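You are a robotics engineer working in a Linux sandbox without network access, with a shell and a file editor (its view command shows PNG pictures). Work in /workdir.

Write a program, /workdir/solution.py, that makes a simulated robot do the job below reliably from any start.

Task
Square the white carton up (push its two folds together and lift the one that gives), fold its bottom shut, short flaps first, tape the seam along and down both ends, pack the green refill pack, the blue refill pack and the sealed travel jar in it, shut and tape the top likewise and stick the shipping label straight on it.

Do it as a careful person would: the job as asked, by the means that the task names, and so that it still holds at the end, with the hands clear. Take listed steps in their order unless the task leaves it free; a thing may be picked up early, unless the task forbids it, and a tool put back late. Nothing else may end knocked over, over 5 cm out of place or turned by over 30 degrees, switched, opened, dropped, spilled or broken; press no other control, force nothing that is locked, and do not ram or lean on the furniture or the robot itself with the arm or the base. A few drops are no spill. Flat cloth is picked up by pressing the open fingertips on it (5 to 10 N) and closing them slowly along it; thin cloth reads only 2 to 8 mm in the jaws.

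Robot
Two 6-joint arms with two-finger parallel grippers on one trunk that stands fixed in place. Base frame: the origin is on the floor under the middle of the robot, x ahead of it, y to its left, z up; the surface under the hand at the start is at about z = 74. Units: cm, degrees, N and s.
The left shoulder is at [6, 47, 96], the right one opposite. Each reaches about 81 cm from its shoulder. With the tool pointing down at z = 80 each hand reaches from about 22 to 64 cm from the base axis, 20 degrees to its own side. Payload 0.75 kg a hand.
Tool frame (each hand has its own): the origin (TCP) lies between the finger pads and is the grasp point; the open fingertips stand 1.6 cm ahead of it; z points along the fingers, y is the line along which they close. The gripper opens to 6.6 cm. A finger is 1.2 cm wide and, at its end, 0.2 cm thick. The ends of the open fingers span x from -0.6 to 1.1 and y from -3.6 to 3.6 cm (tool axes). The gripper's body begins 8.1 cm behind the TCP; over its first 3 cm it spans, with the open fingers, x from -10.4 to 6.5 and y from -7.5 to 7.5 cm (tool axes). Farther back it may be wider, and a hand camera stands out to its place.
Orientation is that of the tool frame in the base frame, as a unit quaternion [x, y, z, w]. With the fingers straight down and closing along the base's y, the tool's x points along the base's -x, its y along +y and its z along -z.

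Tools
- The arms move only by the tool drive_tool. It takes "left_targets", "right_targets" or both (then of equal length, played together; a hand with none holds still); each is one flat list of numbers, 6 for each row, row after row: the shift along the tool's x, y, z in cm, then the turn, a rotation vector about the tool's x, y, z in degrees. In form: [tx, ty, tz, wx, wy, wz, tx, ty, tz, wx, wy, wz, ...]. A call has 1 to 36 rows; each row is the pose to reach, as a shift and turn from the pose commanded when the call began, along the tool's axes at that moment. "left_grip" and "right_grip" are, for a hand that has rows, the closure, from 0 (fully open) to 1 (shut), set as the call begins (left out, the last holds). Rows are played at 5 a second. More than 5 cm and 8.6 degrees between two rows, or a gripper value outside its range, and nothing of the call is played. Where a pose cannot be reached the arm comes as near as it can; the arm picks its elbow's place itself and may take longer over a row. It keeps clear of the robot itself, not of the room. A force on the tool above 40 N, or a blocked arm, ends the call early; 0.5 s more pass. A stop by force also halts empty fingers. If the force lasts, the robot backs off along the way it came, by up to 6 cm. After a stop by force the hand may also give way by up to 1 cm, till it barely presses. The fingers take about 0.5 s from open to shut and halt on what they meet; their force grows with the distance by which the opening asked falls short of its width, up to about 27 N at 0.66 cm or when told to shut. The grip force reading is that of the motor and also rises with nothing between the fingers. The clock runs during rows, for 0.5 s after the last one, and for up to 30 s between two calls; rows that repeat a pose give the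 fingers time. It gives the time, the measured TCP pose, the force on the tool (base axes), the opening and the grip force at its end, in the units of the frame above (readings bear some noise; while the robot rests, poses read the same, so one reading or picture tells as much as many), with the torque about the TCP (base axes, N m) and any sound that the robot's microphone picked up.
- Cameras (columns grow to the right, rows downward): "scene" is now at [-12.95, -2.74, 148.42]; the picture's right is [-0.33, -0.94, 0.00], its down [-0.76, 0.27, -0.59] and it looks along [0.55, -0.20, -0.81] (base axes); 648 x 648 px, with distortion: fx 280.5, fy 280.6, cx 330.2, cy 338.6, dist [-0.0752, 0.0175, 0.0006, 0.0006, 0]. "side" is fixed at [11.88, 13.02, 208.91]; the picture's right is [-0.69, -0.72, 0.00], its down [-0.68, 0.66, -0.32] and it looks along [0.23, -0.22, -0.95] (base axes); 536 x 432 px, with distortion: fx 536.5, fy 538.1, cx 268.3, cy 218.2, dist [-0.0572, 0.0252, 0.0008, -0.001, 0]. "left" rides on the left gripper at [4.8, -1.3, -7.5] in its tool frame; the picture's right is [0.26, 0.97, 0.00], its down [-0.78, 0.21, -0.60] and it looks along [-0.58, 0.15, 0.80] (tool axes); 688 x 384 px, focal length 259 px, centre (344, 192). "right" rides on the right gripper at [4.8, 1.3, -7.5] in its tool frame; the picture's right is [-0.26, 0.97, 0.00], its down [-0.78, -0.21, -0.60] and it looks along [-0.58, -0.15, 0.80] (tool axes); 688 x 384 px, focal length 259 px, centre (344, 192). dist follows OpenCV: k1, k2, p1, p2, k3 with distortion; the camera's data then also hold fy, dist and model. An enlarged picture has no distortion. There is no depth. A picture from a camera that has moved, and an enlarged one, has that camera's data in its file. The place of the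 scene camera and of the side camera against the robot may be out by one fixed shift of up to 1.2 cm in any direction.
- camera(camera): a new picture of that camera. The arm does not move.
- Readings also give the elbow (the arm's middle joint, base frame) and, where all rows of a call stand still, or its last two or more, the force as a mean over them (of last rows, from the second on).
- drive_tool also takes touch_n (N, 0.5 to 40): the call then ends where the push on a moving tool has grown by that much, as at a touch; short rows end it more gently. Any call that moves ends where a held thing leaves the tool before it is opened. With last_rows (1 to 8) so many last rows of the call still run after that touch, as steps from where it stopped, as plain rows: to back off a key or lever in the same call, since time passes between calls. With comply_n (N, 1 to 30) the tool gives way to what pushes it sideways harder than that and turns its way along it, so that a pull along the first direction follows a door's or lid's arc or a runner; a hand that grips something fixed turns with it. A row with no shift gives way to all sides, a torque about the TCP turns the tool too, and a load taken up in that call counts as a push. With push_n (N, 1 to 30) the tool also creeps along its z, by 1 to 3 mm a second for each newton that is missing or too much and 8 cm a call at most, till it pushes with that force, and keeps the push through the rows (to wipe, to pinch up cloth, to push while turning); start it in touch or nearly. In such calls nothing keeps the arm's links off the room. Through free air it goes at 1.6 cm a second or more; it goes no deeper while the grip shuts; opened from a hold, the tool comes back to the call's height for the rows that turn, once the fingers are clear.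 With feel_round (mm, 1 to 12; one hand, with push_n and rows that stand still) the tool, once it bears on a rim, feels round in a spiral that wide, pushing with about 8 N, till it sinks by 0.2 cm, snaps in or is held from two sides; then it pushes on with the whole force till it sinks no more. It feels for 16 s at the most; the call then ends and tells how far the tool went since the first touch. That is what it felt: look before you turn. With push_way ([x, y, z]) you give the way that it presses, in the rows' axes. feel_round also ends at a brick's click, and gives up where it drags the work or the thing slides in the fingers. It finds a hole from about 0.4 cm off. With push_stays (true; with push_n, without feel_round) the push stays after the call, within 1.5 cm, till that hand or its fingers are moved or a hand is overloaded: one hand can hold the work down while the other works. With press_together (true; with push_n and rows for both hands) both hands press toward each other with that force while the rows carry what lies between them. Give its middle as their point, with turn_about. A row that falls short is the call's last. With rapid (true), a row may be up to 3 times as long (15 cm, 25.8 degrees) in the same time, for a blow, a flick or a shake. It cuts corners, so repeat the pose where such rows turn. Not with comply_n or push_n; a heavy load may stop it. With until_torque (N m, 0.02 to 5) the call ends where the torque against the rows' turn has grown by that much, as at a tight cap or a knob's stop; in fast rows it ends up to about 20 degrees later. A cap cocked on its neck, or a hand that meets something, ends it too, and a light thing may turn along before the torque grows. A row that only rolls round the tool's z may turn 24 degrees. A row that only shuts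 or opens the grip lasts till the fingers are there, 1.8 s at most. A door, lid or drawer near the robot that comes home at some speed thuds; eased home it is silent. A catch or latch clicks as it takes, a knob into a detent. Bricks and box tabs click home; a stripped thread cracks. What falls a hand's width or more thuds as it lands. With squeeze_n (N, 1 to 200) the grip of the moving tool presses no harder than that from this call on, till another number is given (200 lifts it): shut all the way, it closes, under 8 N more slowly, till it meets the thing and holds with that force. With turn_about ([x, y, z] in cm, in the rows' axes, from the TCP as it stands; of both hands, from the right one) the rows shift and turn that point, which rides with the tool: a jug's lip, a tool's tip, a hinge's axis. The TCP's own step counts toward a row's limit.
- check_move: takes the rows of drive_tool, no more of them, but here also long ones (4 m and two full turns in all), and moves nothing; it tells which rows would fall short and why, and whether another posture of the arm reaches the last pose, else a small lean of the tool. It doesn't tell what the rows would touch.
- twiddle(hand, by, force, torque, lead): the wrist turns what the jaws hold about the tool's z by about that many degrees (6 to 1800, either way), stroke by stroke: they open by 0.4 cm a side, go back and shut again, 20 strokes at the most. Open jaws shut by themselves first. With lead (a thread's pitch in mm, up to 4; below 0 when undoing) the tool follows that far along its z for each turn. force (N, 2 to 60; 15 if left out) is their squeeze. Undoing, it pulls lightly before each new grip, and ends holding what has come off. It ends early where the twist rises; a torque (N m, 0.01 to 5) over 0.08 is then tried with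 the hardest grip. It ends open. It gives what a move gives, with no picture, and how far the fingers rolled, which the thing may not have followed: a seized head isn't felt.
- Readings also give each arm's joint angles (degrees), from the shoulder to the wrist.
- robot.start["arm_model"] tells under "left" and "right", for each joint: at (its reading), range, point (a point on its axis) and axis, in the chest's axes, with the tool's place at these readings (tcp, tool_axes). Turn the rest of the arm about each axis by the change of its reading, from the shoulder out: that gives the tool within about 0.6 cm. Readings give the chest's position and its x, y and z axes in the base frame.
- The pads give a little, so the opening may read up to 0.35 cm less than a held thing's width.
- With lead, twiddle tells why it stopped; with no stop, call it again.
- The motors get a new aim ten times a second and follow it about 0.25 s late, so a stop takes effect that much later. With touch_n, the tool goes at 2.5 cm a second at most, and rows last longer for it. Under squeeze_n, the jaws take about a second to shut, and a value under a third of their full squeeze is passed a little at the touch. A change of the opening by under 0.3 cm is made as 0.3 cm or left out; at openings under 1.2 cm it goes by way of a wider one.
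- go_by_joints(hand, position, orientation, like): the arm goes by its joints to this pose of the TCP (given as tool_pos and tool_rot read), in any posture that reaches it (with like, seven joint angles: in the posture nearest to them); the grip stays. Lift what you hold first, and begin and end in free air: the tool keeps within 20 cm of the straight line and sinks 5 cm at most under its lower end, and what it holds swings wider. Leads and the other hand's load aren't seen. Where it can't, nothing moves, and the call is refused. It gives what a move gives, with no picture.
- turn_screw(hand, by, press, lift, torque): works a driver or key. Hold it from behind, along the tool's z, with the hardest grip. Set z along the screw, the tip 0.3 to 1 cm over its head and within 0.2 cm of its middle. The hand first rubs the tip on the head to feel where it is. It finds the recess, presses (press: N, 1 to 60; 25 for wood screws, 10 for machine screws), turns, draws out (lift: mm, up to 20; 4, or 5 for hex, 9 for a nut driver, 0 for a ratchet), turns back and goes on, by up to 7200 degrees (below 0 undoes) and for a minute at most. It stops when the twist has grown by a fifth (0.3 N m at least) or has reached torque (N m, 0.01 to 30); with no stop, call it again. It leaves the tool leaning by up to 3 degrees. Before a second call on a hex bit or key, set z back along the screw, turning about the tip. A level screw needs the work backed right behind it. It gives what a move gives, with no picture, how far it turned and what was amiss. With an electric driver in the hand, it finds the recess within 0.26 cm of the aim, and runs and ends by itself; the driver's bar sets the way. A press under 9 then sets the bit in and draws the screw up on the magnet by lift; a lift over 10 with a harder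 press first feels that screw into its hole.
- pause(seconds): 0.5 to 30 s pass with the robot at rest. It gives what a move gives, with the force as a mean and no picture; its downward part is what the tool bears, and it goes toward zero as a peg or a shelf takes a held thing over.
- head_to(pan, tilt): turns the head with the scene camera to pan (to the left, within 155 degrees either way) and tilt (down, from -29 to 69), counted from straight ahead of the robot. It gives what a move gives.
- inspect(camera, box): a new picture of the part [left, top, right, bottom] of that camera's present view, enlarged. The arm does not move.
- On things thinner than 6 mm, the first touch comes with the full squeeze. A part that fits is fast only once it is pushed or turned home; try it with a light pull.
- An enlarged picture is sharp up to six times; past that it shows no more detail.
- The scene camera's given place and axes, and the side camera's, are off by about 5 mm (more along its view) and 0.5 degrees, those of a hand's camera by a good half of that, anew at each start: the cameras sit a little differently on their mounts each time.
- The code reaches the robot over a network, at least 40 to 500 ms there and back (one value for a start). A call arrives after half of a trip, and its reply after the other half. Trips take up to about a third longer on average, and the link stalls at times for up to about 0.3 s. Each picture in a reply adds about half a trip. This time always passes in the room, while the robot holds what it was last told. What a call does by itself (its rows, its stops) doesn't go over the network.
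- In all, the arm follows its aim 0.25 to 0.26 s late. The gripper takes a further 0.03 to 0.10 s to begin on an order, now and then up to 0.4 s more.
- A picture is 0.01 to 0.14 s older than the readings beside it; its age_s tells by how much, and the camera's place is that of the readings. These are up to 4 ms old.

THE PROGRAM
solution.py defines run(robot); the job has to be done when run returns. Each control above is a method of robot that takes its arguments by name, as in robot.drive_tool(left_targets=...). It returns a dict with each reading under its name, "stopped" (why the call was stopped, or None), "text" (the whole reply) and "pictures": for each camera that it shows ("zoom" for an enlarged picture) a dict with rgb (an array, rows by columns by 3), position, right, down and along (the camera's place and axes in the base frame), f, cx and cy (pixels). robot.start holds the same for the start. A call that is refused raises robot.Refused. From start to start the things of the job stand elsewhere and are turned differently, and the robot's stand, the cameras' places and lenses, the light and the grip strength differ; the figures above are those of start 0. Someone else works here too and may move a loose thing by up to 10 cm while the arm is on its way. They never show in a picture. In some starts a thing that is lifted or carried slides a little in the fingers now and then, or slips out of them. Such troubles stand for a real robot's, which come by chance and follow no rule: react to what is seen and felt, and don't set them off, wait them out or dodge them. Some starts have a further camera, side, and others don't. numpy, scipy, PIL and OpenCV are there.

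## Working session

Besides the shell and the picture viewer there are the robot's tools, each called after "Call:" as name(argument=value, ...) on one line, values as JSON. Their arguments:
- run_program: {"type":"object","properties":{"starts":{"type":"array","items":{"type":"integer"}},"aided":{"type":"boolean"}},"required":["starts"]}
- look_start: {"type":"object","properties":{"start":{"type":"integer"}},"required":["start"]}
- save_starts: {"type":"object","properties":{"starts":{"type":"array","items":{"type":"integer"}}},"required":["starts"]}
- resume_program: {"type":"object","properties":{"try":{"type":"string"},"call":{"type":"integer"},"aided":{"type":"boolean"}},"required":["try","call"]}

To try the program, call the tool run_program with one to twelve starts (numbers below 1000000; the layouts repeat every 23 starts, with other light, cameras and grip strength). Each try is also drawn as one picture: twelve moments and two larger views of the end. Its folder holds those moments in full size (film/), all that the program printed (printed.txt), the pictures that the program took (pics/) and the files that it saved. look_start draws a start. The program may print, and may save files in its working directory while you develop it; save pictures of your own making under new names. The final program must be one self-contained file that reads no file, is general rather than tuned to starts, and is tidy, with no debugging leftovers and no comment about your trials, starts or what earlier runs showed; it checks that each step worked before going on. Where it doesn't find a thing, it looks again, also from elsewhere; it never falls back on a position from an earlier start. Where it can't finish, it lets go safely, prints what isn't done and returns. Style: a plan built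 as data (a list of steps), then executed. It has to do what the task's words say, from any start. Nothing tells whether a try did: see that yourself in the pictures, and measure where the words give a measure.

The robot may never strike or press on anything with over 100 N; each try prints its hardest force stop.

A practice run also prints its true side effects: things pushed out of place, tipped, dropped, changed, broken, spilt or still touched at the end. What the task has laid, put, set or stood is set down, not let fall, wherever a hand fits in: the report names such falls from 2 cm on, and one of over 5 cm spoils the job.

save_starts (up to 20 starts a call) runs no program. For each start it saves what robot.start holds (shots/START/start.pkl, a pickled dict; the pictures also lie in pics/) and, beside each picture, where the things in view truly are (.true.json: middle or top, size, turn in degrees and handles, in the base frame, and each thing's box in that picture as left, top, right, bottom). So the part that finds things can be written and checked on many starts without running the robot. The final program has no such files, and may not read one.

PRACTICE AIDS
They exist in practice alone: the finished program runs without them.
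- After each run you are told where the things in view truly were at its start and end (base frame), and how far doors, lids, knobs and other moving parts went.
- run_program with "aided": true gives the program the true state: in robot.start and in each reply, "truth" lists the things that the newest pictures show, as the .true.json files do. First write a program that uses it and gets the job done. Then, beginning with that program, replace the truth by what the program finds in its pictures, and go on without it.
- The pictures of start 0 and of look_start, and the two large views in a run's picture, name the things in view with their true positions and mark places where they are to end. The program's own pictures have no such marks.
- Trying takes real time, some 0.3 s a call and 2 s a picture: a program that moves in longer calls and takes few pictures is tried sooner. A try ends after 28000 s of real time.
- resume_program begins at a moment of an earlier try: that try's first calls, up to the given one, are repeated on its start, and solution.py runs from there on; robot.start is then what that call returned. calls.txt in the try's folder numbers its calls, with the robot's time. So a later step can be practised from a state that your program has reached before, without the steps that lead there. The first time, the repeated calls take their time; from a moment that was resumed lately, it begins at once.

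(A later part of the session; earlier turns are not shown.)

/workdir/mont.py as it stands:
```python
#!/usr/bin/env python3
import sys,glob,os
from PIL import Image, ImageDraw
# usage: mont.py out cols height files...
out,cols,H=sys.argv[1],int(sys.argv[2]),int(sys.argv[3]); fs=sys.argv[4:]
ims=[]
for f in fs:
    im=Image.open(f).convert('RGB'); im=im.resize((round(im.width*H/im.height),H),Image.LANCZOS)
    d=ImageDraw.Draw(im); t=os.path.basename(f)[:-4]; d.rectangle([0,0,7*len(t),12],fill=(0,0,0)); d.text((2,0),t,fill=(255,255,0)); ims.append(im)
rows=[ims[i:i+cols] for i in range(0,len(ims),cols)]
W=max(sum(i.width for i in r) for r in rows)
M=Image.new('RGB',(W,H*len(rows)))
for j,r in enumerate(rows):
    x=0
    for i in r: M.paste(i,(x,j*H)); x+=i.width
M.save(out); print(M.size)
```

```bash
cd /workdir; cat src/e_sight.py; cat src/e_ways.py
```

```text
# ---------------------------------------------------------------- seeing the things

class Sight:
    """Knows where the things are. Each see_ method looks anew and tells whether the thing has moved."""

    def __init__(self, robot):
        self.driver, self.eye = Driver(robot), Eye(robot)
        self.calibration = Calibration(self.driver, self.eye)
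        self.goods, self.shear, self.flaps, self.stands = {}, 2, np.zeros(4), False

    def features(self, point, half=None, hand=None, masked=True):
        """Of the scene camera's picture about a point, or of the picture from a hand."""
        balls = np.concatenate([arm.balls(arm.pose, loaded=False) for arm in self.driver.arms])[:None if masked else 0]
        if hand is None:
            return Features(self.eye.look(point, half), point, balls, self.white)
        view = self.eye.look_from(hand)
        grey = (view.grey > 0.45 * np.percentile(view.grey, 95)) & (np.ptp(view.rgb, axis=2) < 0.25 * view.grey)
        return Features(view, point, balls, np.percentile(view.rgb[grey], 35, axis=0))

    @staticmethod
    def locate(features, model, pose, spread):
        """Fit a rigid model that lies level, near this pose."""
        z, size = pose[2, 3], norm(model[:, :2]).mean()
        found = features.fit(lambda params: posed(levels(params, z), model),
                             (*spot(pose)[:2], heading(pose)), spread, (1, 1, 50 / size))
        return levels(found, z), features.quality(posed(levels(found, z), model))

    def find(self, name, model, pose, spreads, least):
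        """Look for a thing ever more widely about this pose, and then closely where it seems to be."""
        size = norm(model[:, :2]).max()
        for spread in spreads:
            found, quality = self.locate(self.features(spot(pose), max(spread[:2]) + size), model, pose, spread)
            if max(spread[:2]) > 15:
                found, quality = self.locate(self.features(spot(found), 4 + size), model, found, (3, 3, min(15, spread[2])))
            if quality > least:
                return found
        raise Trouble(f'the {name} is not to be seen')

    def see_table(self):
        """The table's colour, which stands for white, and its front and left edge."""
        view = self.eye.look(vec(40, 0, TABLE), 65)
        xs, ys = np.arange(16, 66, 0.2), np.arange(-60, 64, 0.2)
        rgb = view.at(view.pixel(np.dstack(np.broadcast_arrays(xs, ys[:, None], TABLE))))
        self.white = np.nanmedian(rgb[ys < 30][:, (xs > 32) & (xs < 38)], (0, 1))
        ahead = np.nanpercentile(rgb[ys < 30][:, xs < 38].mean(2), 75, axis=0)
        self.edge = xs[2 + np.argmax(ahead[4:] - ahead[:-4])]
        across = np.nanmedian(rgb[ys > 25][:, xs > self.edge].mean(2), axis=1)
        drops = np.nan_to_num(across[:-5] - across[5:])
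        self.side_edge = ys[ys > 25][3 + np.argmax(drops > 0.5 * drops.max())]

    def see_all(self):
        self.see_table()
        blocks, middle = self.driver.blocks, self.edge + 18
        for name, half in GOODS.items():
            self.goods.setdefault(name, level(middle, 10, TABLE + half[2], 0))
            self.see_item(name, (24, 32))
        self.set_label(self.find('label', LABEL_MODEL, level(middle + 10, 8, TABLE + 7.5, 0), [(20, 22, 45)], 0.6))
        self.gun = level(middle + 15, -62, TABLE + GUN_HEIGHT, 0)
        self.see_gun((24, 24, 45))
        self.gun_home = self.gun
        self.flat = level(middle, -18, TABLE, -80)
        self.see_lying((18, 18, 32))
        far = carry(self.flat, [(-END, 14, 0), (26, 14, 0)])
        front = max(min(far[:, 0].max() + 1, 62), self.edge + 38)
        blocks['leaflet'] = [(shift(front, far[:, 1].mean(), TABLE) @ spin(Y, 15) @ shift(15, 0, 14), vec(15, 26, 14))]
        blocks.pop('unseen', None)

    def set_label(self, label):
        self.label = label
        self.driver.blocks.update(feeder=[(label @ shift(2.6, 0, -3.8), FEEDER)], label=[(label, LABEL - 0.7)])

    def see_label(self):
        old = self.label
        self.set_label(self.find('label', LABEL_MODEL, old, [(12, 12, 30)], 0.6))
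        return strides(old, self.label, 0.6, 5) > 1

    def see_held_label(self, label):
        """Where the label is that should hang at this pose, reckoned as if it lay flat."""
        tip = carry(label, -4.2 * X)

        def model(params):
            tilts = screw(0 * params[..., :3], params[..., [3, 4, 2]] * (X + Y))
            return posed(levels(params, tip[2]) @ tilts @ shift(4.2 * X), HANGING_LABEL_MODEL)

        features = self.features(carry(label, -2 * Z), 11)
        found = features.fit(model, (*tip[:2], heading(label), 0, 0), (2, 2, 20, 5, 6), (1, 1, 7, 14, 7))
        self.quality = features.quality(model(found))
        return levels(found, tip[2]) @ shift(4.2 * X)

    def set_item(self, name, pose):
        self.goods[name] = pose
        self.driver.blocks[name] = [(pose, GOODS[name])]

    def see_item(self, name, reach=(12, 12)):
        old, turn = self.goods[name], 0 if name == 'jar' else 180
        self.set_item(name, self.find(name, GOODS_MODELS[name], old, [(*reach, turn), (35, 40, turn)], 0.55))
        return strides(old, self.goods[name], 0.5, 6) > 1

    def see_item_from(self, arm, name):
        """Tells whether the item lies under the hand."""
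        old = self.goods[name]
        new, self.quality = self.locate(self.features(spot(old), hand=arm), GOODS_MODELS[name], old,
                                        (2, 2, 0 if name == 'jar' else 15))
        if self.quality > 0.42:
            self.set_item(name, new)
        return self.quality > 0.42

    def see_packed(self, name, end):
        """Where one of the goods is in the carton, in its axes, as the left hand sees it; None if it isn't at this end."""
        old = self.top @ level(7 * end, 1.5, GOODS[name][2] - 11.6, 90)
        new, self.quality = self.locate(self.features(spot(old), hand=self.driver.left), GOODS_MODELS[name], old,
                                        (3, 3, 0 if name == 'jar' else 180))
        return inverse(self.top) @ new if self.quality > 0.42 else None

    def see_inside(self, name):
        """Whether the left hand sees the colour of one of the goods anywhere in the carton."""
        floor = patch(np.arange(-10, 10, 0.5), np.arange(-7, 7, 0.5), -8, GOODS_COLOURS[name])
        return self.features(carry(self.top, -8 * Z), hand=self.driver.left).values(posed(self.top, floor)).sum() > 10

    def set_gun(self, gun):
        self.gun = gun
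        self.driver.blocks['gun'] = [(gun @ shift(-8, 5, 0), vec(9.6, 6.7, GUN_HEIGHT)),
                                     (gun @ shift(-23.5, 3.8, 0), vec(6, 1.8, 1.8))]

    def see_gun(self, spread=(12, 12, 40)):
        self.set_gun(self.find('tape gun', LYING_GUN_MODEL, self.gun, [spread, (30, 30, 60), (30, 45, 180)], 0.5))

    def see_gun_from(self, arm):
        """Tells whether the gun lies under the hand."""
        new, self.quality = self.locate(self.features(carry(self.gun, (-14, 5, 0)), hand=arm), LYING_GUN_MODEL,
                                        self.gun, (2.5, 2.5, 6))
        if self.quality > 0.42:
            self.set_gun(new)
        return self.quality > 0.42

    def set_hold(self, hold):
        self.hold = hold
        self.driver.right.load = placed(hold, GUN_BALLS)

    def see_held_gun(self, slip):
        """Finds how the gun sits in the right hand; `slip` is how far it may have slid there.

        Its distance from the camera is that at which its handle lies between the jaws. Beside the left
        wall the left forearm may hide its nose; then the last hold is kept.
        """
        arm = self.driver.right
        gun, grip = arm.pose @ self.hold, spot(inverse(self.hold)) * (X + Z) + GUN_GRIP * Y
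        middle = carry(gun, (-10, 5, -2.5))
        features = self.features(middle, 16, masked=False)
        sight = frame(middle, middle - features.view.eye, gun[:3, 0])
        ray = sight[:3, 2] @ gun[:3, :3]
        trust = ray / vec(slip, 0.4, slip) ** 2

        def moved(params):
            poses = sight @ screw(params[..., :3] * (X + Y), params[..., [3, 4, 2]]) @ inverse(sight) @ gun
            depth = (spot(inverse(poses) @ arm.pose) - grip) @ trust / (ray @ trust)
            poses[..., :3, 3] += depth[..., None] * sight[:3, 2]
            return poses

        found = np.zeros(5)
        for spread in (4.5, 4.5, 15, 12, 7), (0.5, 0.5, 2, 4, 4):
            found = features.fit(lambda params: posed(moved(params), HELD_GUN_MODEL), found, spread, (1, 1, 8, 12, 15))
        self.quality = features.quality(posed(moved(found), HELD_GUN_MODEL))
        x, _, z = spot(inverse(self.top) @ gun)
        hidden = x < -8.5 and z < 0
        if self.quality > (0.62 if hidden else 0.4):
            self.set_hold(inverse(arm.pose) @ moved(found))
        elif not hidden or self.quality < 0.2:
            raise Trouble('the tape gun is not to be seen in the hand')

    def fit_carton(self, features, shape, start, spread, steps):
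        """Fit the carton; shape(parameters) gives its pose and its panels."""
        for _ in range(2):
            pose, panels = shape(np.asarray(start, float))
            shown = in_view(carton_model(panels)[:, :3], carry(inverse(pose), features.view.eye), panels)

            def model(params, layout=CARTON_LAYOUT[shown]):
                poses, panels = shape(params)
                return posed(poses, carton_model(panels, layout))

            start = features.fit(model, start, spread, steps)
            spread = np.minimum(spread, np.asarray(steps) * 1.5)
        return start, features.quality(model(start))

    def set_lying(self, flat, shear):
        self.flat, self.shear, self.stands = flat, shear, False
        lean, height = SIDE * cos(shear), SIDE * sin(shear) + CARD / 2
        self.driver.blocks['carton'] = [(flat @ shift(lean, 0, height), vec(END + abs(lean) + 0.2, WALL + FLAP, height))]

    @staticmethod
    def lying_shape(params):
        shear = params[..., 3]
        middle = spin(X, 90 + 0 * shear)
        middle[..., 0, 3], middle[..., 2, 3] = 7.5 * cos(shear), CARD + 7.5 * sin(shear)
        return levels(params, TABLE) @ middle, carton_panels(shear, np.zeros(4), np.zeros(4))

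    def see_lying(self, spread=(11, 11, 25), give=0):
        """`give` is by how much the walls' angle may have changed."""
        old, best = self.flat, (None, 0)
        searches = [(self.shear, spread, give, 0.45)] + [(shear, (24, 24, 40), 25, 1) for shear in (10, 45, 85, 120)]
        for k, (shear, spread, give, enough) in enumerate(searches):
            if k < 2:
                features = self.features(carry(old, (SIDE * cos(shear), 0, SIDE * sin(shear))), 18 + max(spread[:2]))
            found = self.fit_carton(features, self.lying_shape, (*spot(old)[:2], heading(old), shear), (*spread, give), (1, 1, 4, 4))
            best = found if found[1] > best[1] + 0.05 * (k > 0) else best
            if best[1] > enough:
                break
        found, self.quality = best
        if self.quality < 0.25:
            raise Trouble('the carton is not to be seen')
        self.set_lying(levels(found, TABLE), max(found[3], 2))
        return strides(old, self.flat, 1, 4) > 1

    @property
    def spread(self):
        return self.flaps[3] < -15

    def set_standing(self, top):
        self.top, self.stands = top, True
        height = FLAP * max(cos(self.flaps).max(), 0.05)
        self.driver.blocks['carton'] = [(top @ shift(0, 0, height - 14), vec(END + 0.5, SIDE + 0.5, 14))]
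        if self.spread:
            self.driver.blocks['carton'].append((top @ shift(0, SIDE, 0) @ spin(X, -45) @ shift(0, 0, FLAP / 2), vec(END, 1, FLAP / 2)))

    def standing_shape(self, params):
        lower = np.full(4, 0 if self.top[2, 3] > ON_BOTTOM + 1 else 90)
        return levels(params, self.top[2, 3] - WALL), carton_panels(params[..., 3], np.minimum(params[..., 4:], 120), lower)

    def see_standing(self, spread=(11, 11, 25), give=(30, 30, 30, 30)):
        """`give` is by how much the angles of the left, right, near and far flap may have changed.

        A carton that may have moved by over 5 cm is also looked for more widely.
        """
        old, best = self.top, (None, 0)
        for spread in [spread] + [(16, 16, 45)] * (spread[0] > 5):
            found = self.fit_carton(self.features(carry(old, -3 * Z), 19 + max(spread[:2])), self.standing_shape,
                                    (*spot(old)[:2], heading(old), self.shear, *self.flaps),
                                    (*spread, 15 * (self.shear != 90), *give), (1, 1, 4, 6, 8, 8, 8, 8))
            best = found if found[1] > best[1] + 0.08 else best
            if best[1] > 0.4:
                break
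        found, self.quality = best
        if self.quality < 0.25:
            raise Trouble('the carton is not to be seen')
        self.shear, self.flaps = found[3], np.minimum(found[4:], 120)
        self.set_standing(levels(found, old[2, 3]))
        return strides(old, self.top, 1, 4) > 1

    def follow_standing(self):
        """The same for a carton whose flaps have not been touched."""
        return self.see_standing(give=(0, 0, 0, 0))

    def tell_stance(self):
        """Whether the carton that was just seen standing rather lies."""
        standing, top = self.quality, self.top
        with suppress(Trouble):
            self.see_lying((16, 16, 45))
        if self.quality < standing + 0.1:
            self.set_standing(top)

    def see_carried(self, axis):
        """The open carton between both hands, near this pose of the line through them; it may have rolled about it."""
        def pose(params):
            return axis @ screw(params[..., [3, 0, 0]] * (X + Y), params[..., [1, 1, 2]] * (X + Z))

        def shape(params):
            return pose(params) @ shift(-3 * Z), carton_panels(90 + 0 * params[..., 0], np.zeros(4), np.full(4, 90))

        found, self.quality = self.fit_carton(self.features(spot(axis), 24), shape, np.zeros(4), (5, 50, 8, 2), (1, 5, 4, 1))
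        return pose(found)

    def see_seam(self):
        """Follows the shut carton while it is taped; tells up to which x the tape lies on the seam."""
        features = self.features(carry(self.top, -2 * Z), 18)
        top, self.quality = self.locate(features, SHUT_MODEL, self.top, (2.2, 2.2, 7))
        if self.quality < 0.3:
            top, self.quality = self.locate(features, SHUT_MODEL, self.top, (5, 5, 30))
        if self.quality > 0.47:
            self.set_standing(top)
        return self.tape_end(features, self.top, SEAM_TAPE)[0]

    def see_wall_tape(self, arm):
        """How far down its end wall the tape reaches, as the hand there sees it."""
        wall = self.top @ spin(Z, 180 * (arm.side > 0))
        return -self.tape_end(self.features(carry(wall, (END, 0, -3)), hand=arm, masked=False), wall, WALL_TAPE)[2]

    @staticmethod
    def tape_end(features, pose, rows):
        """The place of the first row of probes in which no tape shows, or of the last row."""
        laid = features.values(posed(pose, rows.reshape(-1, 8))).reshape(len(rows), -1).max(1) > 0.5
        return rows[np.argmin(np.r_[laid[:-1], False]), 0, :3]

    def see_taped(self, spread=(11, 11, 25)):
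        old, top = self.top, self.find('taped carton', TAPED_MODEL, self.top, [spread, (15, 15, 40)], 0.45)
        self.flaps = np.full(4, 90.0)
        self.set_standing(top)
        return strides(old, top, 1, 4) > 1

    def see_carton(self):
        """Looks for the carton in whatever state it was left."""
        if not self.stands:
            return self.see_lying(give=45)
        if self.flaps.min() > 80:
            with suppress(Trouble):
                moved = self.see_taped()
                if self.see_seam() > -6:
                    return moved
        return self.see_standing(give=np.r_[60 * (self.flaps[:2] < 89), 60, 60])

# ---------------------------------------------------------------- the ways of the hands
# A way is a list of key poses in the frame of the thing worked on; most come as several ways to choose from.


def holds(name, offsets=(0, 3.5, -3.5), tilts=(0, 20, -20, 40, -40)):
    """Ways to hold one of the goods, in its own axes."""
    depth = GOODS[name][2] - 2.2
    turns, offsets = (range(0, 360, 30), [0]) if name == 'jar' else ((0, 180), offsets)
    return np.array([spin(Z, turn) @ shift(x, 0, depth + 1) @ spin(Y, -tilt) @ tool((0, 0, -1), -Z, Y)
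                     for x, tilt, turn in product(offsets, tilts, turns)])


DRAG = tool((8, 0, 1.3), -Z, X)
STOP = either([tool((x, 0, z), (sin(50), 0, -cos(50)), X) for x, z in ((-10.2, 0.15), (-12.8, 0.15), (-17, 3))], (0, 20, -20))
LIPS, HANGING_LIPS = (np.array([shift(0, -11.3, 2 * SIDE + CARD / 2) @ spin(Z, swing) @ spin(X, -dip) @ frame(0 * Z, Y, up)
                                for swing, up in product((25, 10, 40, -5, 52), (Z, -Z))]) for dip in (15, 5))


def at_fold(x, z, tilt=30):
    """The leading corner of the shut fingertips at this place."""
    return tool((x + 0.6 * cos(tilt), 0, z - 0.6 * sin(tilt)), (-sin(tilt), 0, -cos(tilt)), -Y)


def astride_fold(shear, above=0.0):
    """One fingertip of the open hand on the upper wall, the other behind the right one."""
    x, z = 11 + 15 * cos(shear), 2 * CARD + 15 * sin(shear)
    behind = np.interp(shear, (62, 90, 120, 145), (-1.2, 0.35, 1.9, 3.2))
    return tool((x + behind - 3.0, 0, z - 1.4 + above), (-sin(25), 0, -cos(25)), X)


def short_flap(end, flare=0.0):
    """Ways for the open hand to fold the short flap of one end (-1 left, 1 right) down, and to pinch it."""
    def way(lean):
        tips = [(13.4 + flare, 11), (13.3 + flare, 6), (10.6, 4.6), (9, 3), (7.6, 1), (7.2, -0.8), (7.4, -2.7)]
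        gaps = [OPEN] * len(tips) + [0.8]
        across = vec(end * cos(lean), 0, -sin(lean))
        return [tool(vec(end * x, 0, z) + across * gap / 2, (-end * sin(lean), 0, -cos(lean)), X)
                for (x, z), gap in zip(tips + [(END - 0.5, -2.7)], gaps)]

    leans = (0, 8, 16, 22) if end < 0 else (0,)
    return np.concatenate([either(way(lean)) @ shift(-1.2, 0, 0) for lean in leans])


def astride(tip, out, lean=22):
    """The open hand with one fingertip at this place, the other farther `out` and lower: behind a wall."""
    return tool(vec(*tip) + (out * cos(lean) - Z * sin(lean)) * OPEN / 2, -out * sin(lean) - Z * cos(lean), out)


def far_flap(spread):
    """The way that folds the far flap, from upright or from spread outward."""
    keys = [(15.2, 2.6, 12), (13.8, 2.8, 12), (12, 4.7, 10)] if spread else [(11.3, 6.8, 3)]
    keys += [(9.4, 5.9, 7), (6.5, 5.8, 12), (4.3, 4.8, 17), (2.6, 2.8, 22), (1.6, 0.5, 22)]
    return np.array([[astride((7, y, z), Y, lean) for y, z, lean in keys]])


LEFT_STOP = either([astride((x, 0, z), -X) for x, z in ((-7.5, 6), (-7, 1.2), (-5.3, 1.2), (-5.3, 0.3))])
NEAR_FLAP = np.array([[slanted((3, y, z), 35, dip if z < 3 else 35)
                       for y, z in ((-11.5, 7.3), (-9, 6.7), (-4, 6), (-1.8, 4.8), (-1.3, 2), (-2, -0.8))] for dip in (35, 44)])
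NEAR_STOP = np.array([slanted((6, -y, 2.4), 35, 35) for y in (8.6, 7, 6, 7, 8)])
SEAM = np.array([[slanted((x, y, z), 26, dip) for y, z in ((-1, 8), (0, 5.2), (1.2, 2.8), (1.5, 1.2), (1.5, 0.5))]
                 for x, dip in ((3.5, 29), (4, 37), (4.5, 44))])
SINK = 3.0                         # how far below the seam the command lies while the left hand presses on it


def rolling(way, lift):
    """The axis about which the carton is rolled over one way, from before it is taken till it is let go."""
    keys = [(0, 0), (0, 0), (lift, 0), (lift + 2, 60), (lift + 2, 120), (lift - 1, 180), (-1.4, 180), (-0.7, 180)]
    return np.array([shift(0, 0, z - WALL - 3) @ spin(X, way * roll) for z, roll in keys])


def end_press(end):
    """Ways for a level hand, about that axis, to come up to an end wall, press on it and let go."""
    way = [tool(end * (END + out) * X, -end * X, Z) for out in (3, *[-1.1] * 6, 3)]
    return np.array([rolled(way, roll + slant) for slant in (0, 20, -20, 35, -35) for roll in (0, 180)])


NEAR_PINCH = np.array([[tool((-1, -SIDE, z), (sin(20), 0, -cos(20)), -Y) for z in (11, 1.5)]])
FLARE = np.array([[tool((1, y, z), (-sin(35), 0, -cos(35)), Y) for y, z in
                   [(3, 11), (3.5, 5.5)] + [(SIDE + 5.7 * sin(a), 5.7 * cos(a) - a / 70) for a in (8, 20, 35, 50, 66, 82)]]])
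PEEK = tool((-3, 0, 11), (sin(20), -sin(12), -1), -X)


def packed(name, end, above=0.0):
    """Where one of the goods is let go: a pack leans, so that the hand's rail stays inside the carton."""
    _, width, height = GOODS[name]
    if not end:
        return level(0, 2.2, height - 11.95 + above, 90)
    return shift(6.6 * end, 0.9, width * sin(27) + height * cos(27) - 11.55 + above) @ spin(Y, -27 * end) @ spin(Z, 90)


def packing_holds(name):
    return holds(name, [1.7], [17])


PITCH = 25
OVER_CARTON = [(14, 15, 38), (-9, 15.5, 40), (-15.5, 9, 35), (-16, 2, 26), (-15.5, 0.5, 18)]
TAPING = [(-15, -3, 15), (-9, -6.5, 9), (-9, 0, 18), (0, 1.4, 27), (11, 1.4, 30), (12.6, 0, 85), (12.6, -7, 85), (13.5, -7, 30)]


def gun_at(x, z, lean):
    """The gun with its roller at this place over the seam, its handle leaning to the right."""
    return frame((x, 0, z), Y, (-cos(lean), 0, sin(lean)))


def lean_at(x):
    """How far the gun leans while it rolls along the top."""
    return np.interp(x, (-8, 0, 3), (20, 26, 32))


def gun_hold(pitch):
    """The hand on the gun's handle, in the gun's axes; at pitch 0 the fingers point to the nose."""
    return frame(GUN_GRIP, (cos(pitch), 0, sin(pitch)), Y)


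def wall_view(end):
    """Poses from which a hand's camera sees an end wall between the open fingers."""
    return np.array([[spin(Z, swing, end * END * X) @ tool((end * (END + 7), 0, 1), (-end * sin(lean), 0, -cos(lean)), -end * Y)]
                     for swing, lean in product((0, 15, -15), (20, 35, 5))])


def end_hold(end):
    """Ways for a slanted hand to come up to an end wall and press on it."""
    return np.concatenate([either([tool((end * (END + out), 0, -4.5), (-end * sin(lean), 0, -cos(lean)), Y) for out in (3, -1.2)])
                           for lean in (55, 40, 70)])


def on_top(end):
    """Ways for a hand to come down on the shut carton near one end."""
    return np.concatenate([either([tool((8.5 * end, 0, z), (-end * sin(lean), 0, -cos(lean)), Y) for z in (4, 0)])
                           for lean in (30, 45, 60)])


LABEL_SPOT = shift(0, 2.9, 0.3)


def label_pinch(swing, x=0.0, z=0.0, pitch=25):
    """The hand on the label's near end, one finger under it; swung, it comes more from the left."""
    return shift(x - 4.2, 0, z) @ spin(Y, pitch) @ spin(Z, -swing) @ tool(0 * Z, X, -Z)


def label_approach(swing):
    return [shift(-back * cos(swing), back * sin(swing), 0) @ label_pinch(swing) for back in (4.5, 0)]


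def label_laying(swing):
    """The way that lays the hanging label down about its far end, and draws the finger out from under it."""
    keys = [(2, 8.5), *[(9.9 - 9.8 * cos(a), 9.8 * sin(a)) for a in (36, 25, 14, 4)], (-4.8, 0.6)]
    return np.array([label_pinch(swing, x, z, 30 - 5 * (z > 8)) for x, z in keys])


def dabbing(x, z):
    return tool((x, 0, z), (-sin(25), 0, -cos(25)), Y)
```

View /workdir/runs/163_start1260/film.png

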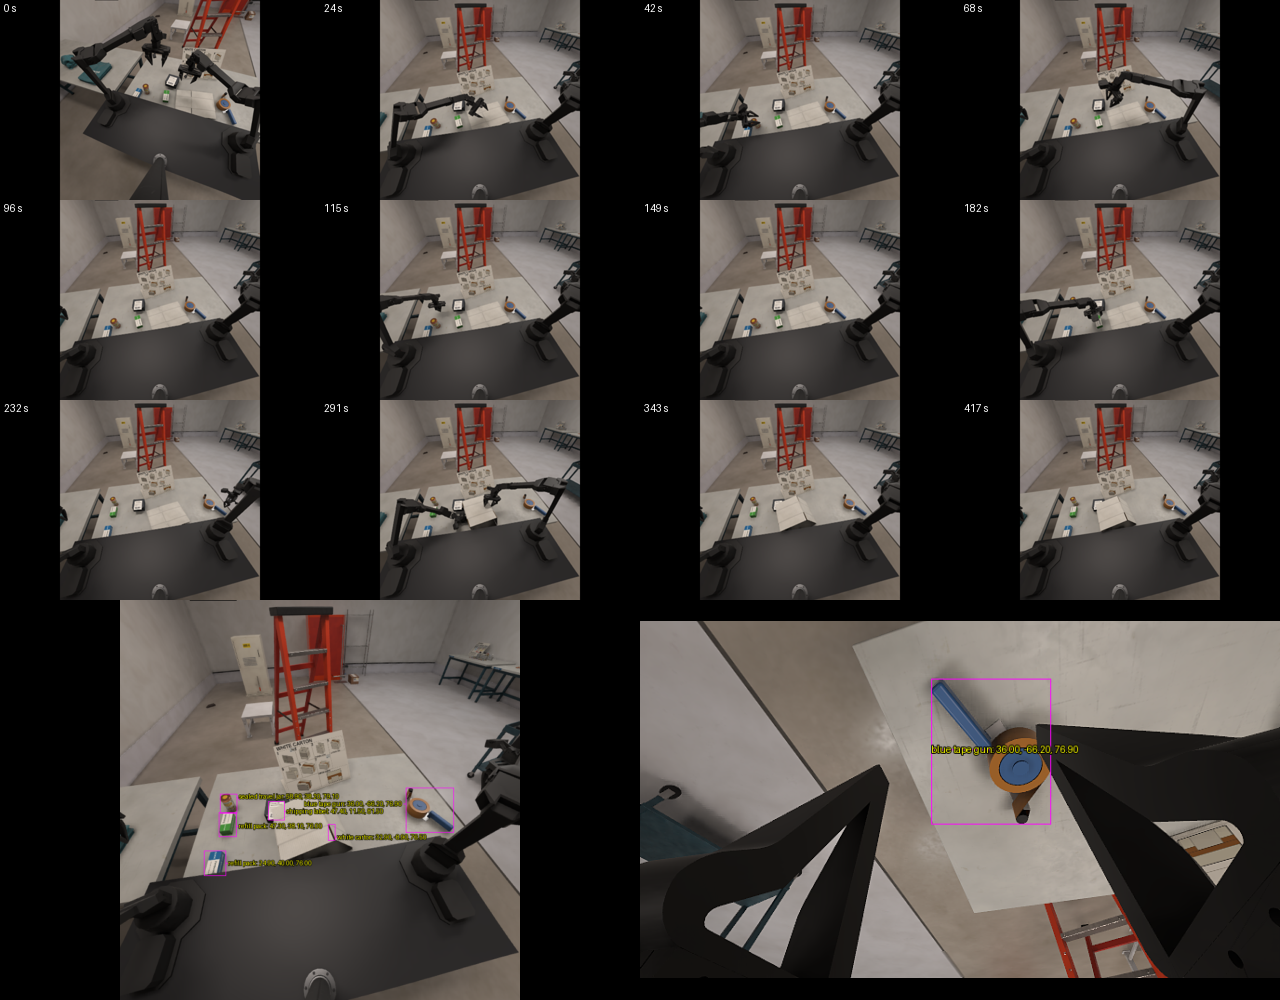

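View /workdir/runs/163_start1262/film.png

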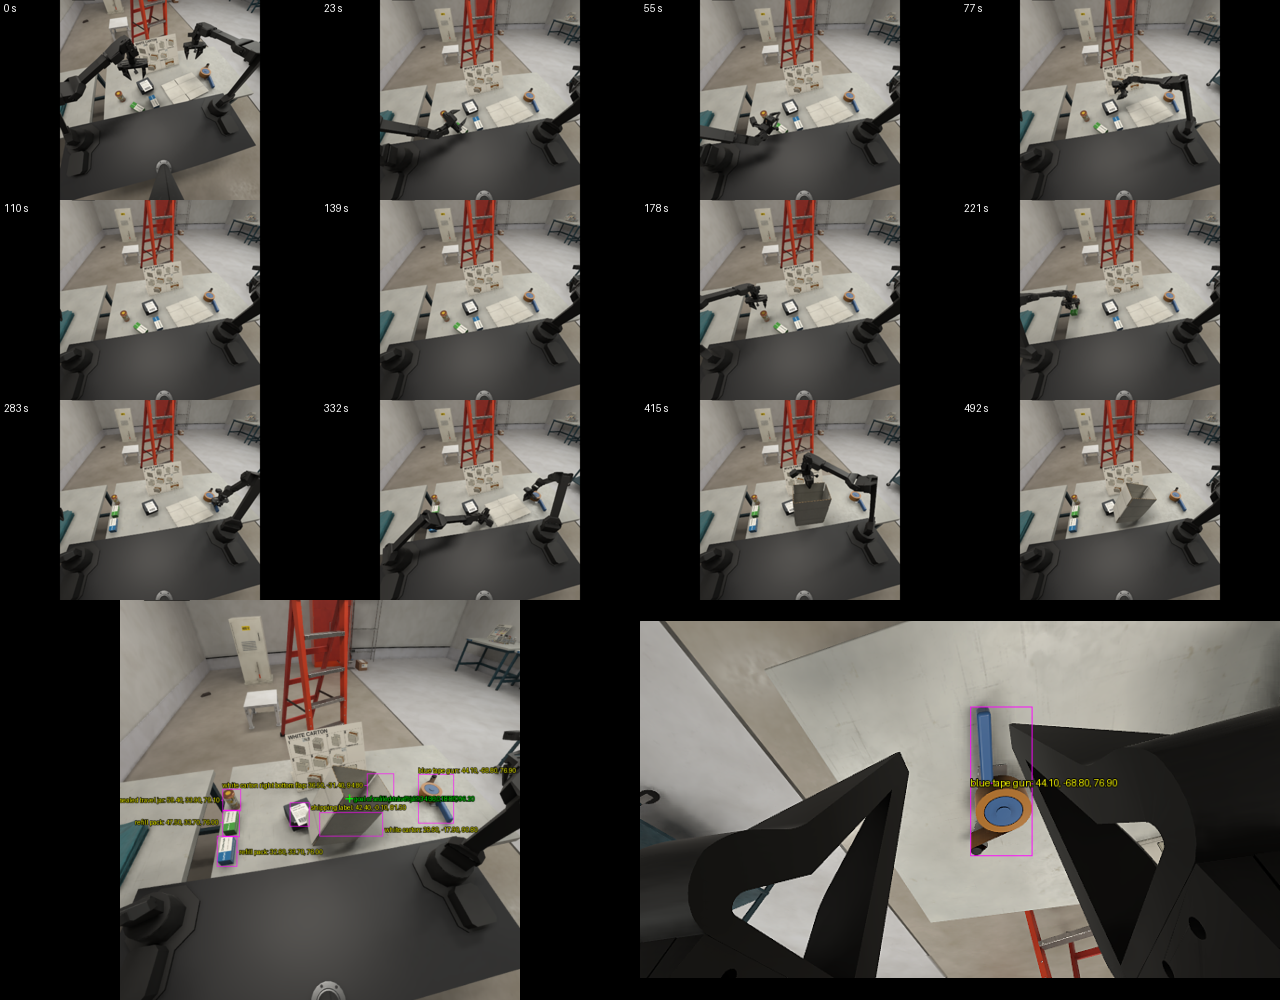

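```bash
cd /workdir; for s in 1260 1262; do cat runs/163_start$s/printed.txt; ls runs/163_start$s/pics/*.png | tail -14 | xargs -n1 basename | tr '\n' ' '; echo; done; cut -c1-110 runs/163_start1260/calls.txt | tail -42
```

```text
Could not square the carton up: the carton is not to be seen.
Could not square the carton up: the right arm cannot reach far enough.
Could not square the carton up: the right arm cannot reach far enough.
Could not square the carton up: the right arm cannot reach far enough.
Not done: square the carton up; stand it with its bottom up; fold the short flaps of the bottom; shut and tape the bottom; turn it over; spread its far flap; pack the green refill pack; pack the blue refill pack; pack the travel jar; fold the short flaps of the top; shut and tape the top; stick the label on; have the label sit straight
190_zoom.png 191_zoom.png 192_zoom.png 193_zoom.png 196_zoom.png 197_zoom.png 198_zoom.png 200_zoom.png 207_zoom.png 208_zoom.png 213_zoom.png 214_zoom.png 220_zoom.png 221_zoom.png 
Could not stand it with its bottom up: the carton is not to be seen.
Could not stand it with its bottom up: the carton is not to be seen.
Could not stand it with its bottom up: the carton is not to be seen.
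Could not stand it with its bottom up: the carton is not to be seen.
Not done: stand it with its bottom up; fold the short flaps of the bottom; shut and tape the bottom; turn it over; spread its far flap; pack the green refill pack; pack the blue refill pack; pack the travel jar; fold the short flaps of the top; shut and tape the top; stick the label on; have the label sit straight
228_zoom.png 229_zoom.png 231_zoom.png 232_zoom.png 237_zoom.png 238_zoom.png 239_zoom.png 240_zoom.png 246_zoom.png 247_zoom.png 248_zoom.png 249_zoom.png 255_zoom.png 256_zoom.png 
142 293.1 s drive_tool
143 294.6 s drive_tool
144 300.7 s drive_tool
145 301.5 s go_by_joints
146 306.9 s drive_tool
147 311.5 s drive_tool
148 311.6 s inspect
149 312.9 s inspect
150 322.5 s drive_tool
151 325.5 s drive_tool
152 329.6 s drive_tool
153 330.4 s go_by_joints
154 332.2 s drive_tool
155 333.2 s drive_tool
156 333.3 s inspect
157 334.6 s inspect
158 341.7 s inspect
159 342.9 s inspect
160 356.6 s drive_tool
161 356.7 s inspect
162 357.9 s inspect
163 365.4 s inspect
164 366.6 s inspect
165 374.8 s drive_tool
166 377.8 s drive_tool
167 383.8 s drive_tool
168 385.2 s drive_tool
169 386.3 s drive_tool
170 386.4 s inspect
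171 387.8 s inspect
172 398.0 s drive_tool
173 399.1 s drive_tool
174 400.4 s drive_tool
175 401.5 s drive_tool
176 401.6 s inspect
177 402.8 s inspect
178 412.3 s drive_tool
179 413.3 s drive_tool
180 414.7 s drive_tool
181 415.7 s drive_tool
182 415.8 s inspect
183 416.8 s inspect
```

```bash
cd /workdir; ls runs/163_start1260/pics/*.png | tail -34 | xargs -n1 basename | tr '\n' ' '; echo; ls runs/163_start1262/pics/*.png | tail -34 | xargs -n1 basename | tr '\n' ' '; echo; sed -n 105,145p runs/163_start1260/calls.txt | tr '\n' ';'; echo; echo; sed -n 150,216p runs/163_start1262/calls.txt | tr '\n' ';'
```

```text
091_zoom.png 092_zoom.png 093_zoom.png 094_zoom.png 095_zoom.png 096_zoom.png 098_zoom.png 100_left.png 115_left.png 118_left.png 133_left.png 135_zoom.png 136_zoom.png 138_right.png 149_zoom.png 150_zoom.png 154_zoom.png 168_zoom.png 181_zoom.png 182_zoom.png 190_zoom.png 191_zoom.png 192_zoom.png 193_zoom.png 196_zoom.png 197_zoom.png 198_zoom.png 200_zoom.png 207_zoom.png 208_zoom.png 213_zoom.png 214_zoom.png 220_zoom.png 221_zoom.png 
103_left.png 118_left.png 120_left.png 135_left.png 138_left.png 152_left.png 155_zoom.png 156_zoom.png 158_right.png 168_zoom.png 169_zoom.png 172_zoom.png 176_zoom.png 181_zoom.png 196_zoom.png 208_zoom.png 209_zoom.png 213_zoom.png 221_zoom.png 222_zoom.png 228_zoom.png 229_zoom.png 231_zoom.png 232_zoom.png 237_zoom.png 238_zoom.png 239_zoom.png 240_zoom.png 246_zoom.png 247_zoom.png 248_zoom.png 249_zoom.png 255_zoom.png 256_zoom.png 
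105 204.5 s drive_tool;106 205.6 s drive_tool;107 205.7 s camera;108 208.9 s drive_tool;109 209.0 s inspect;110 212.6 s inspect;111 216.2 s drive_tool;112 216.3 s camera;113 218.6 s drive_tool;114 219.6 s drive_tool;115 221.0 s drive_tool;116 222.6 s drive_tool;117 228.5 s drive_tool;118 230.1 s drive_tool;119 231.8 s drive_tool;120 233.9 s drive_tool;121 233.9 s inspect;122 235.1 s inspect;123 242.8 s drive_tool;124 246.6 s drive_tool;125 246.7 s inspect;126 249.1 s drive_tool;127 251.3 s drive_tool;128 252.9 s drive_tool;129 256.1 s drive_tool;130 257.3 s drive_tool;131 260.0 s drive_tool;132 261.0 s drive_tool;133 262.0 s drive_tool;134 268.8 s drive_tool;135 274.1 s drive_tool;136 278.1 s drive_tool;137 278.2 s inspect;138 282.7 s drive_tool;139 283.5 s go_by_joints;140 285.3 s drive_tool;141 291.1 s drive_tool;142 293.1 s drive_tool;143 294.6 s drive_tool;144 300.7 s drive_tool;145 301.5 s go_by_joints;

150 323.6 s drive_tool;151 325.7 s drive_tool;152 327.5 s drive_tool;153 331.0 s drive_tool;154 332.4 s drive_tool;155 334.8 s drive_tool;156 336.0 s drive_tool;157 337.3 s drive_tool;158 338.7 s drive_tool;159 345.7 s drive_tool;160 351.2 s drive_tool;161 355.4 s drive_tool;162 355.7 s inspect;163 360.3 s drive_tool;164 361.4 s go_by_joints;165 363.4 s drive_tool;166 369.2 s drive_tool;167 371.4 s drive_tool;168 373.0 s drive_tool;169 379.2 s drive_tool;170 380.3 s go_by_joints;171 385.9 s drive_tool;172 390.5 s drive_tool;173 390.8 s inspect;174 392.4 s inspect;175 401.5 s drive_tool;176 402.5 s go_by_joints;177 402.8 s inspect;178 405.8 s drive_tool;179 407.8 s drive_tool;180 414.6 s drive_tool;181 416.6 s drive_tool;182 418.4 s drive_tool;183 420.2 s drive_tool;184 420.5 s inspect;185 422.4 s inspect;186 425.6 s drive_tool;187 430.1 s drive_tool;188 431.1 s go_by_joints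;189 432.9 s drive_tool;190 434.2 s drive_tool;191 434.5 s inspect;192 436.5 s inspect;193 438.9 s inspect;194 440.3 s inspect;195 449.9 s drive_tool;196 451.1 s drive_tool;197 452.7 s drive_tool;198 454.0 s drive_tool;199 454.3 s inspect;200 456.3 s inspect;201 458.4 s inspect;202 459.9 s inspect;203 467.9 s drive_tool;204 469.2 s drive_tool;205 470.8 s drive_tool;206 472.0 s drive_tool;207 472.3 s inspect;208 473.7 s inspect;209 475.9 s inspect;210 477.2 s inspect;211 485.2 s drive_tool;212 486.4 s drive_tool;213 488.0 s drive_tool;214 489.3 s drive_tool;215 489.7 s inspect;216 491.6 s inspect;
```

```bash
cd /workdir; P=runs/163_start1260/pics; python3 mont.py tmp/m.png 4 340 $P/150_zoom.png $P/154_zoom.png $P/168_zoom.png $P/181_zoom.png $P/182_zoom.png $P/190_zoom.png $P/196_zoom.png $P/200_zoom.png; P=runs/163_start1262/pics; python3 mont.py tmp/m2.png 4 340 $P/181_zoom.png $P/196_zoom.png $P/208_zoom.png $P/209_zoom.png $P/213_zoom.png $P/221_zoom.png $P/222_zoom.png $P/228_zoom.png; ls runs/163_start1262/film
```

```text
(1360, 680)
(1360, 680)
00_0s.png
01_23s.png
02_55s.png
03_77s.png
04_110s.png
05_139s.png
06_178s.png
07_221s.png
08_283s.png
09_332s.png
10_415s.png
11_492s.png
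```

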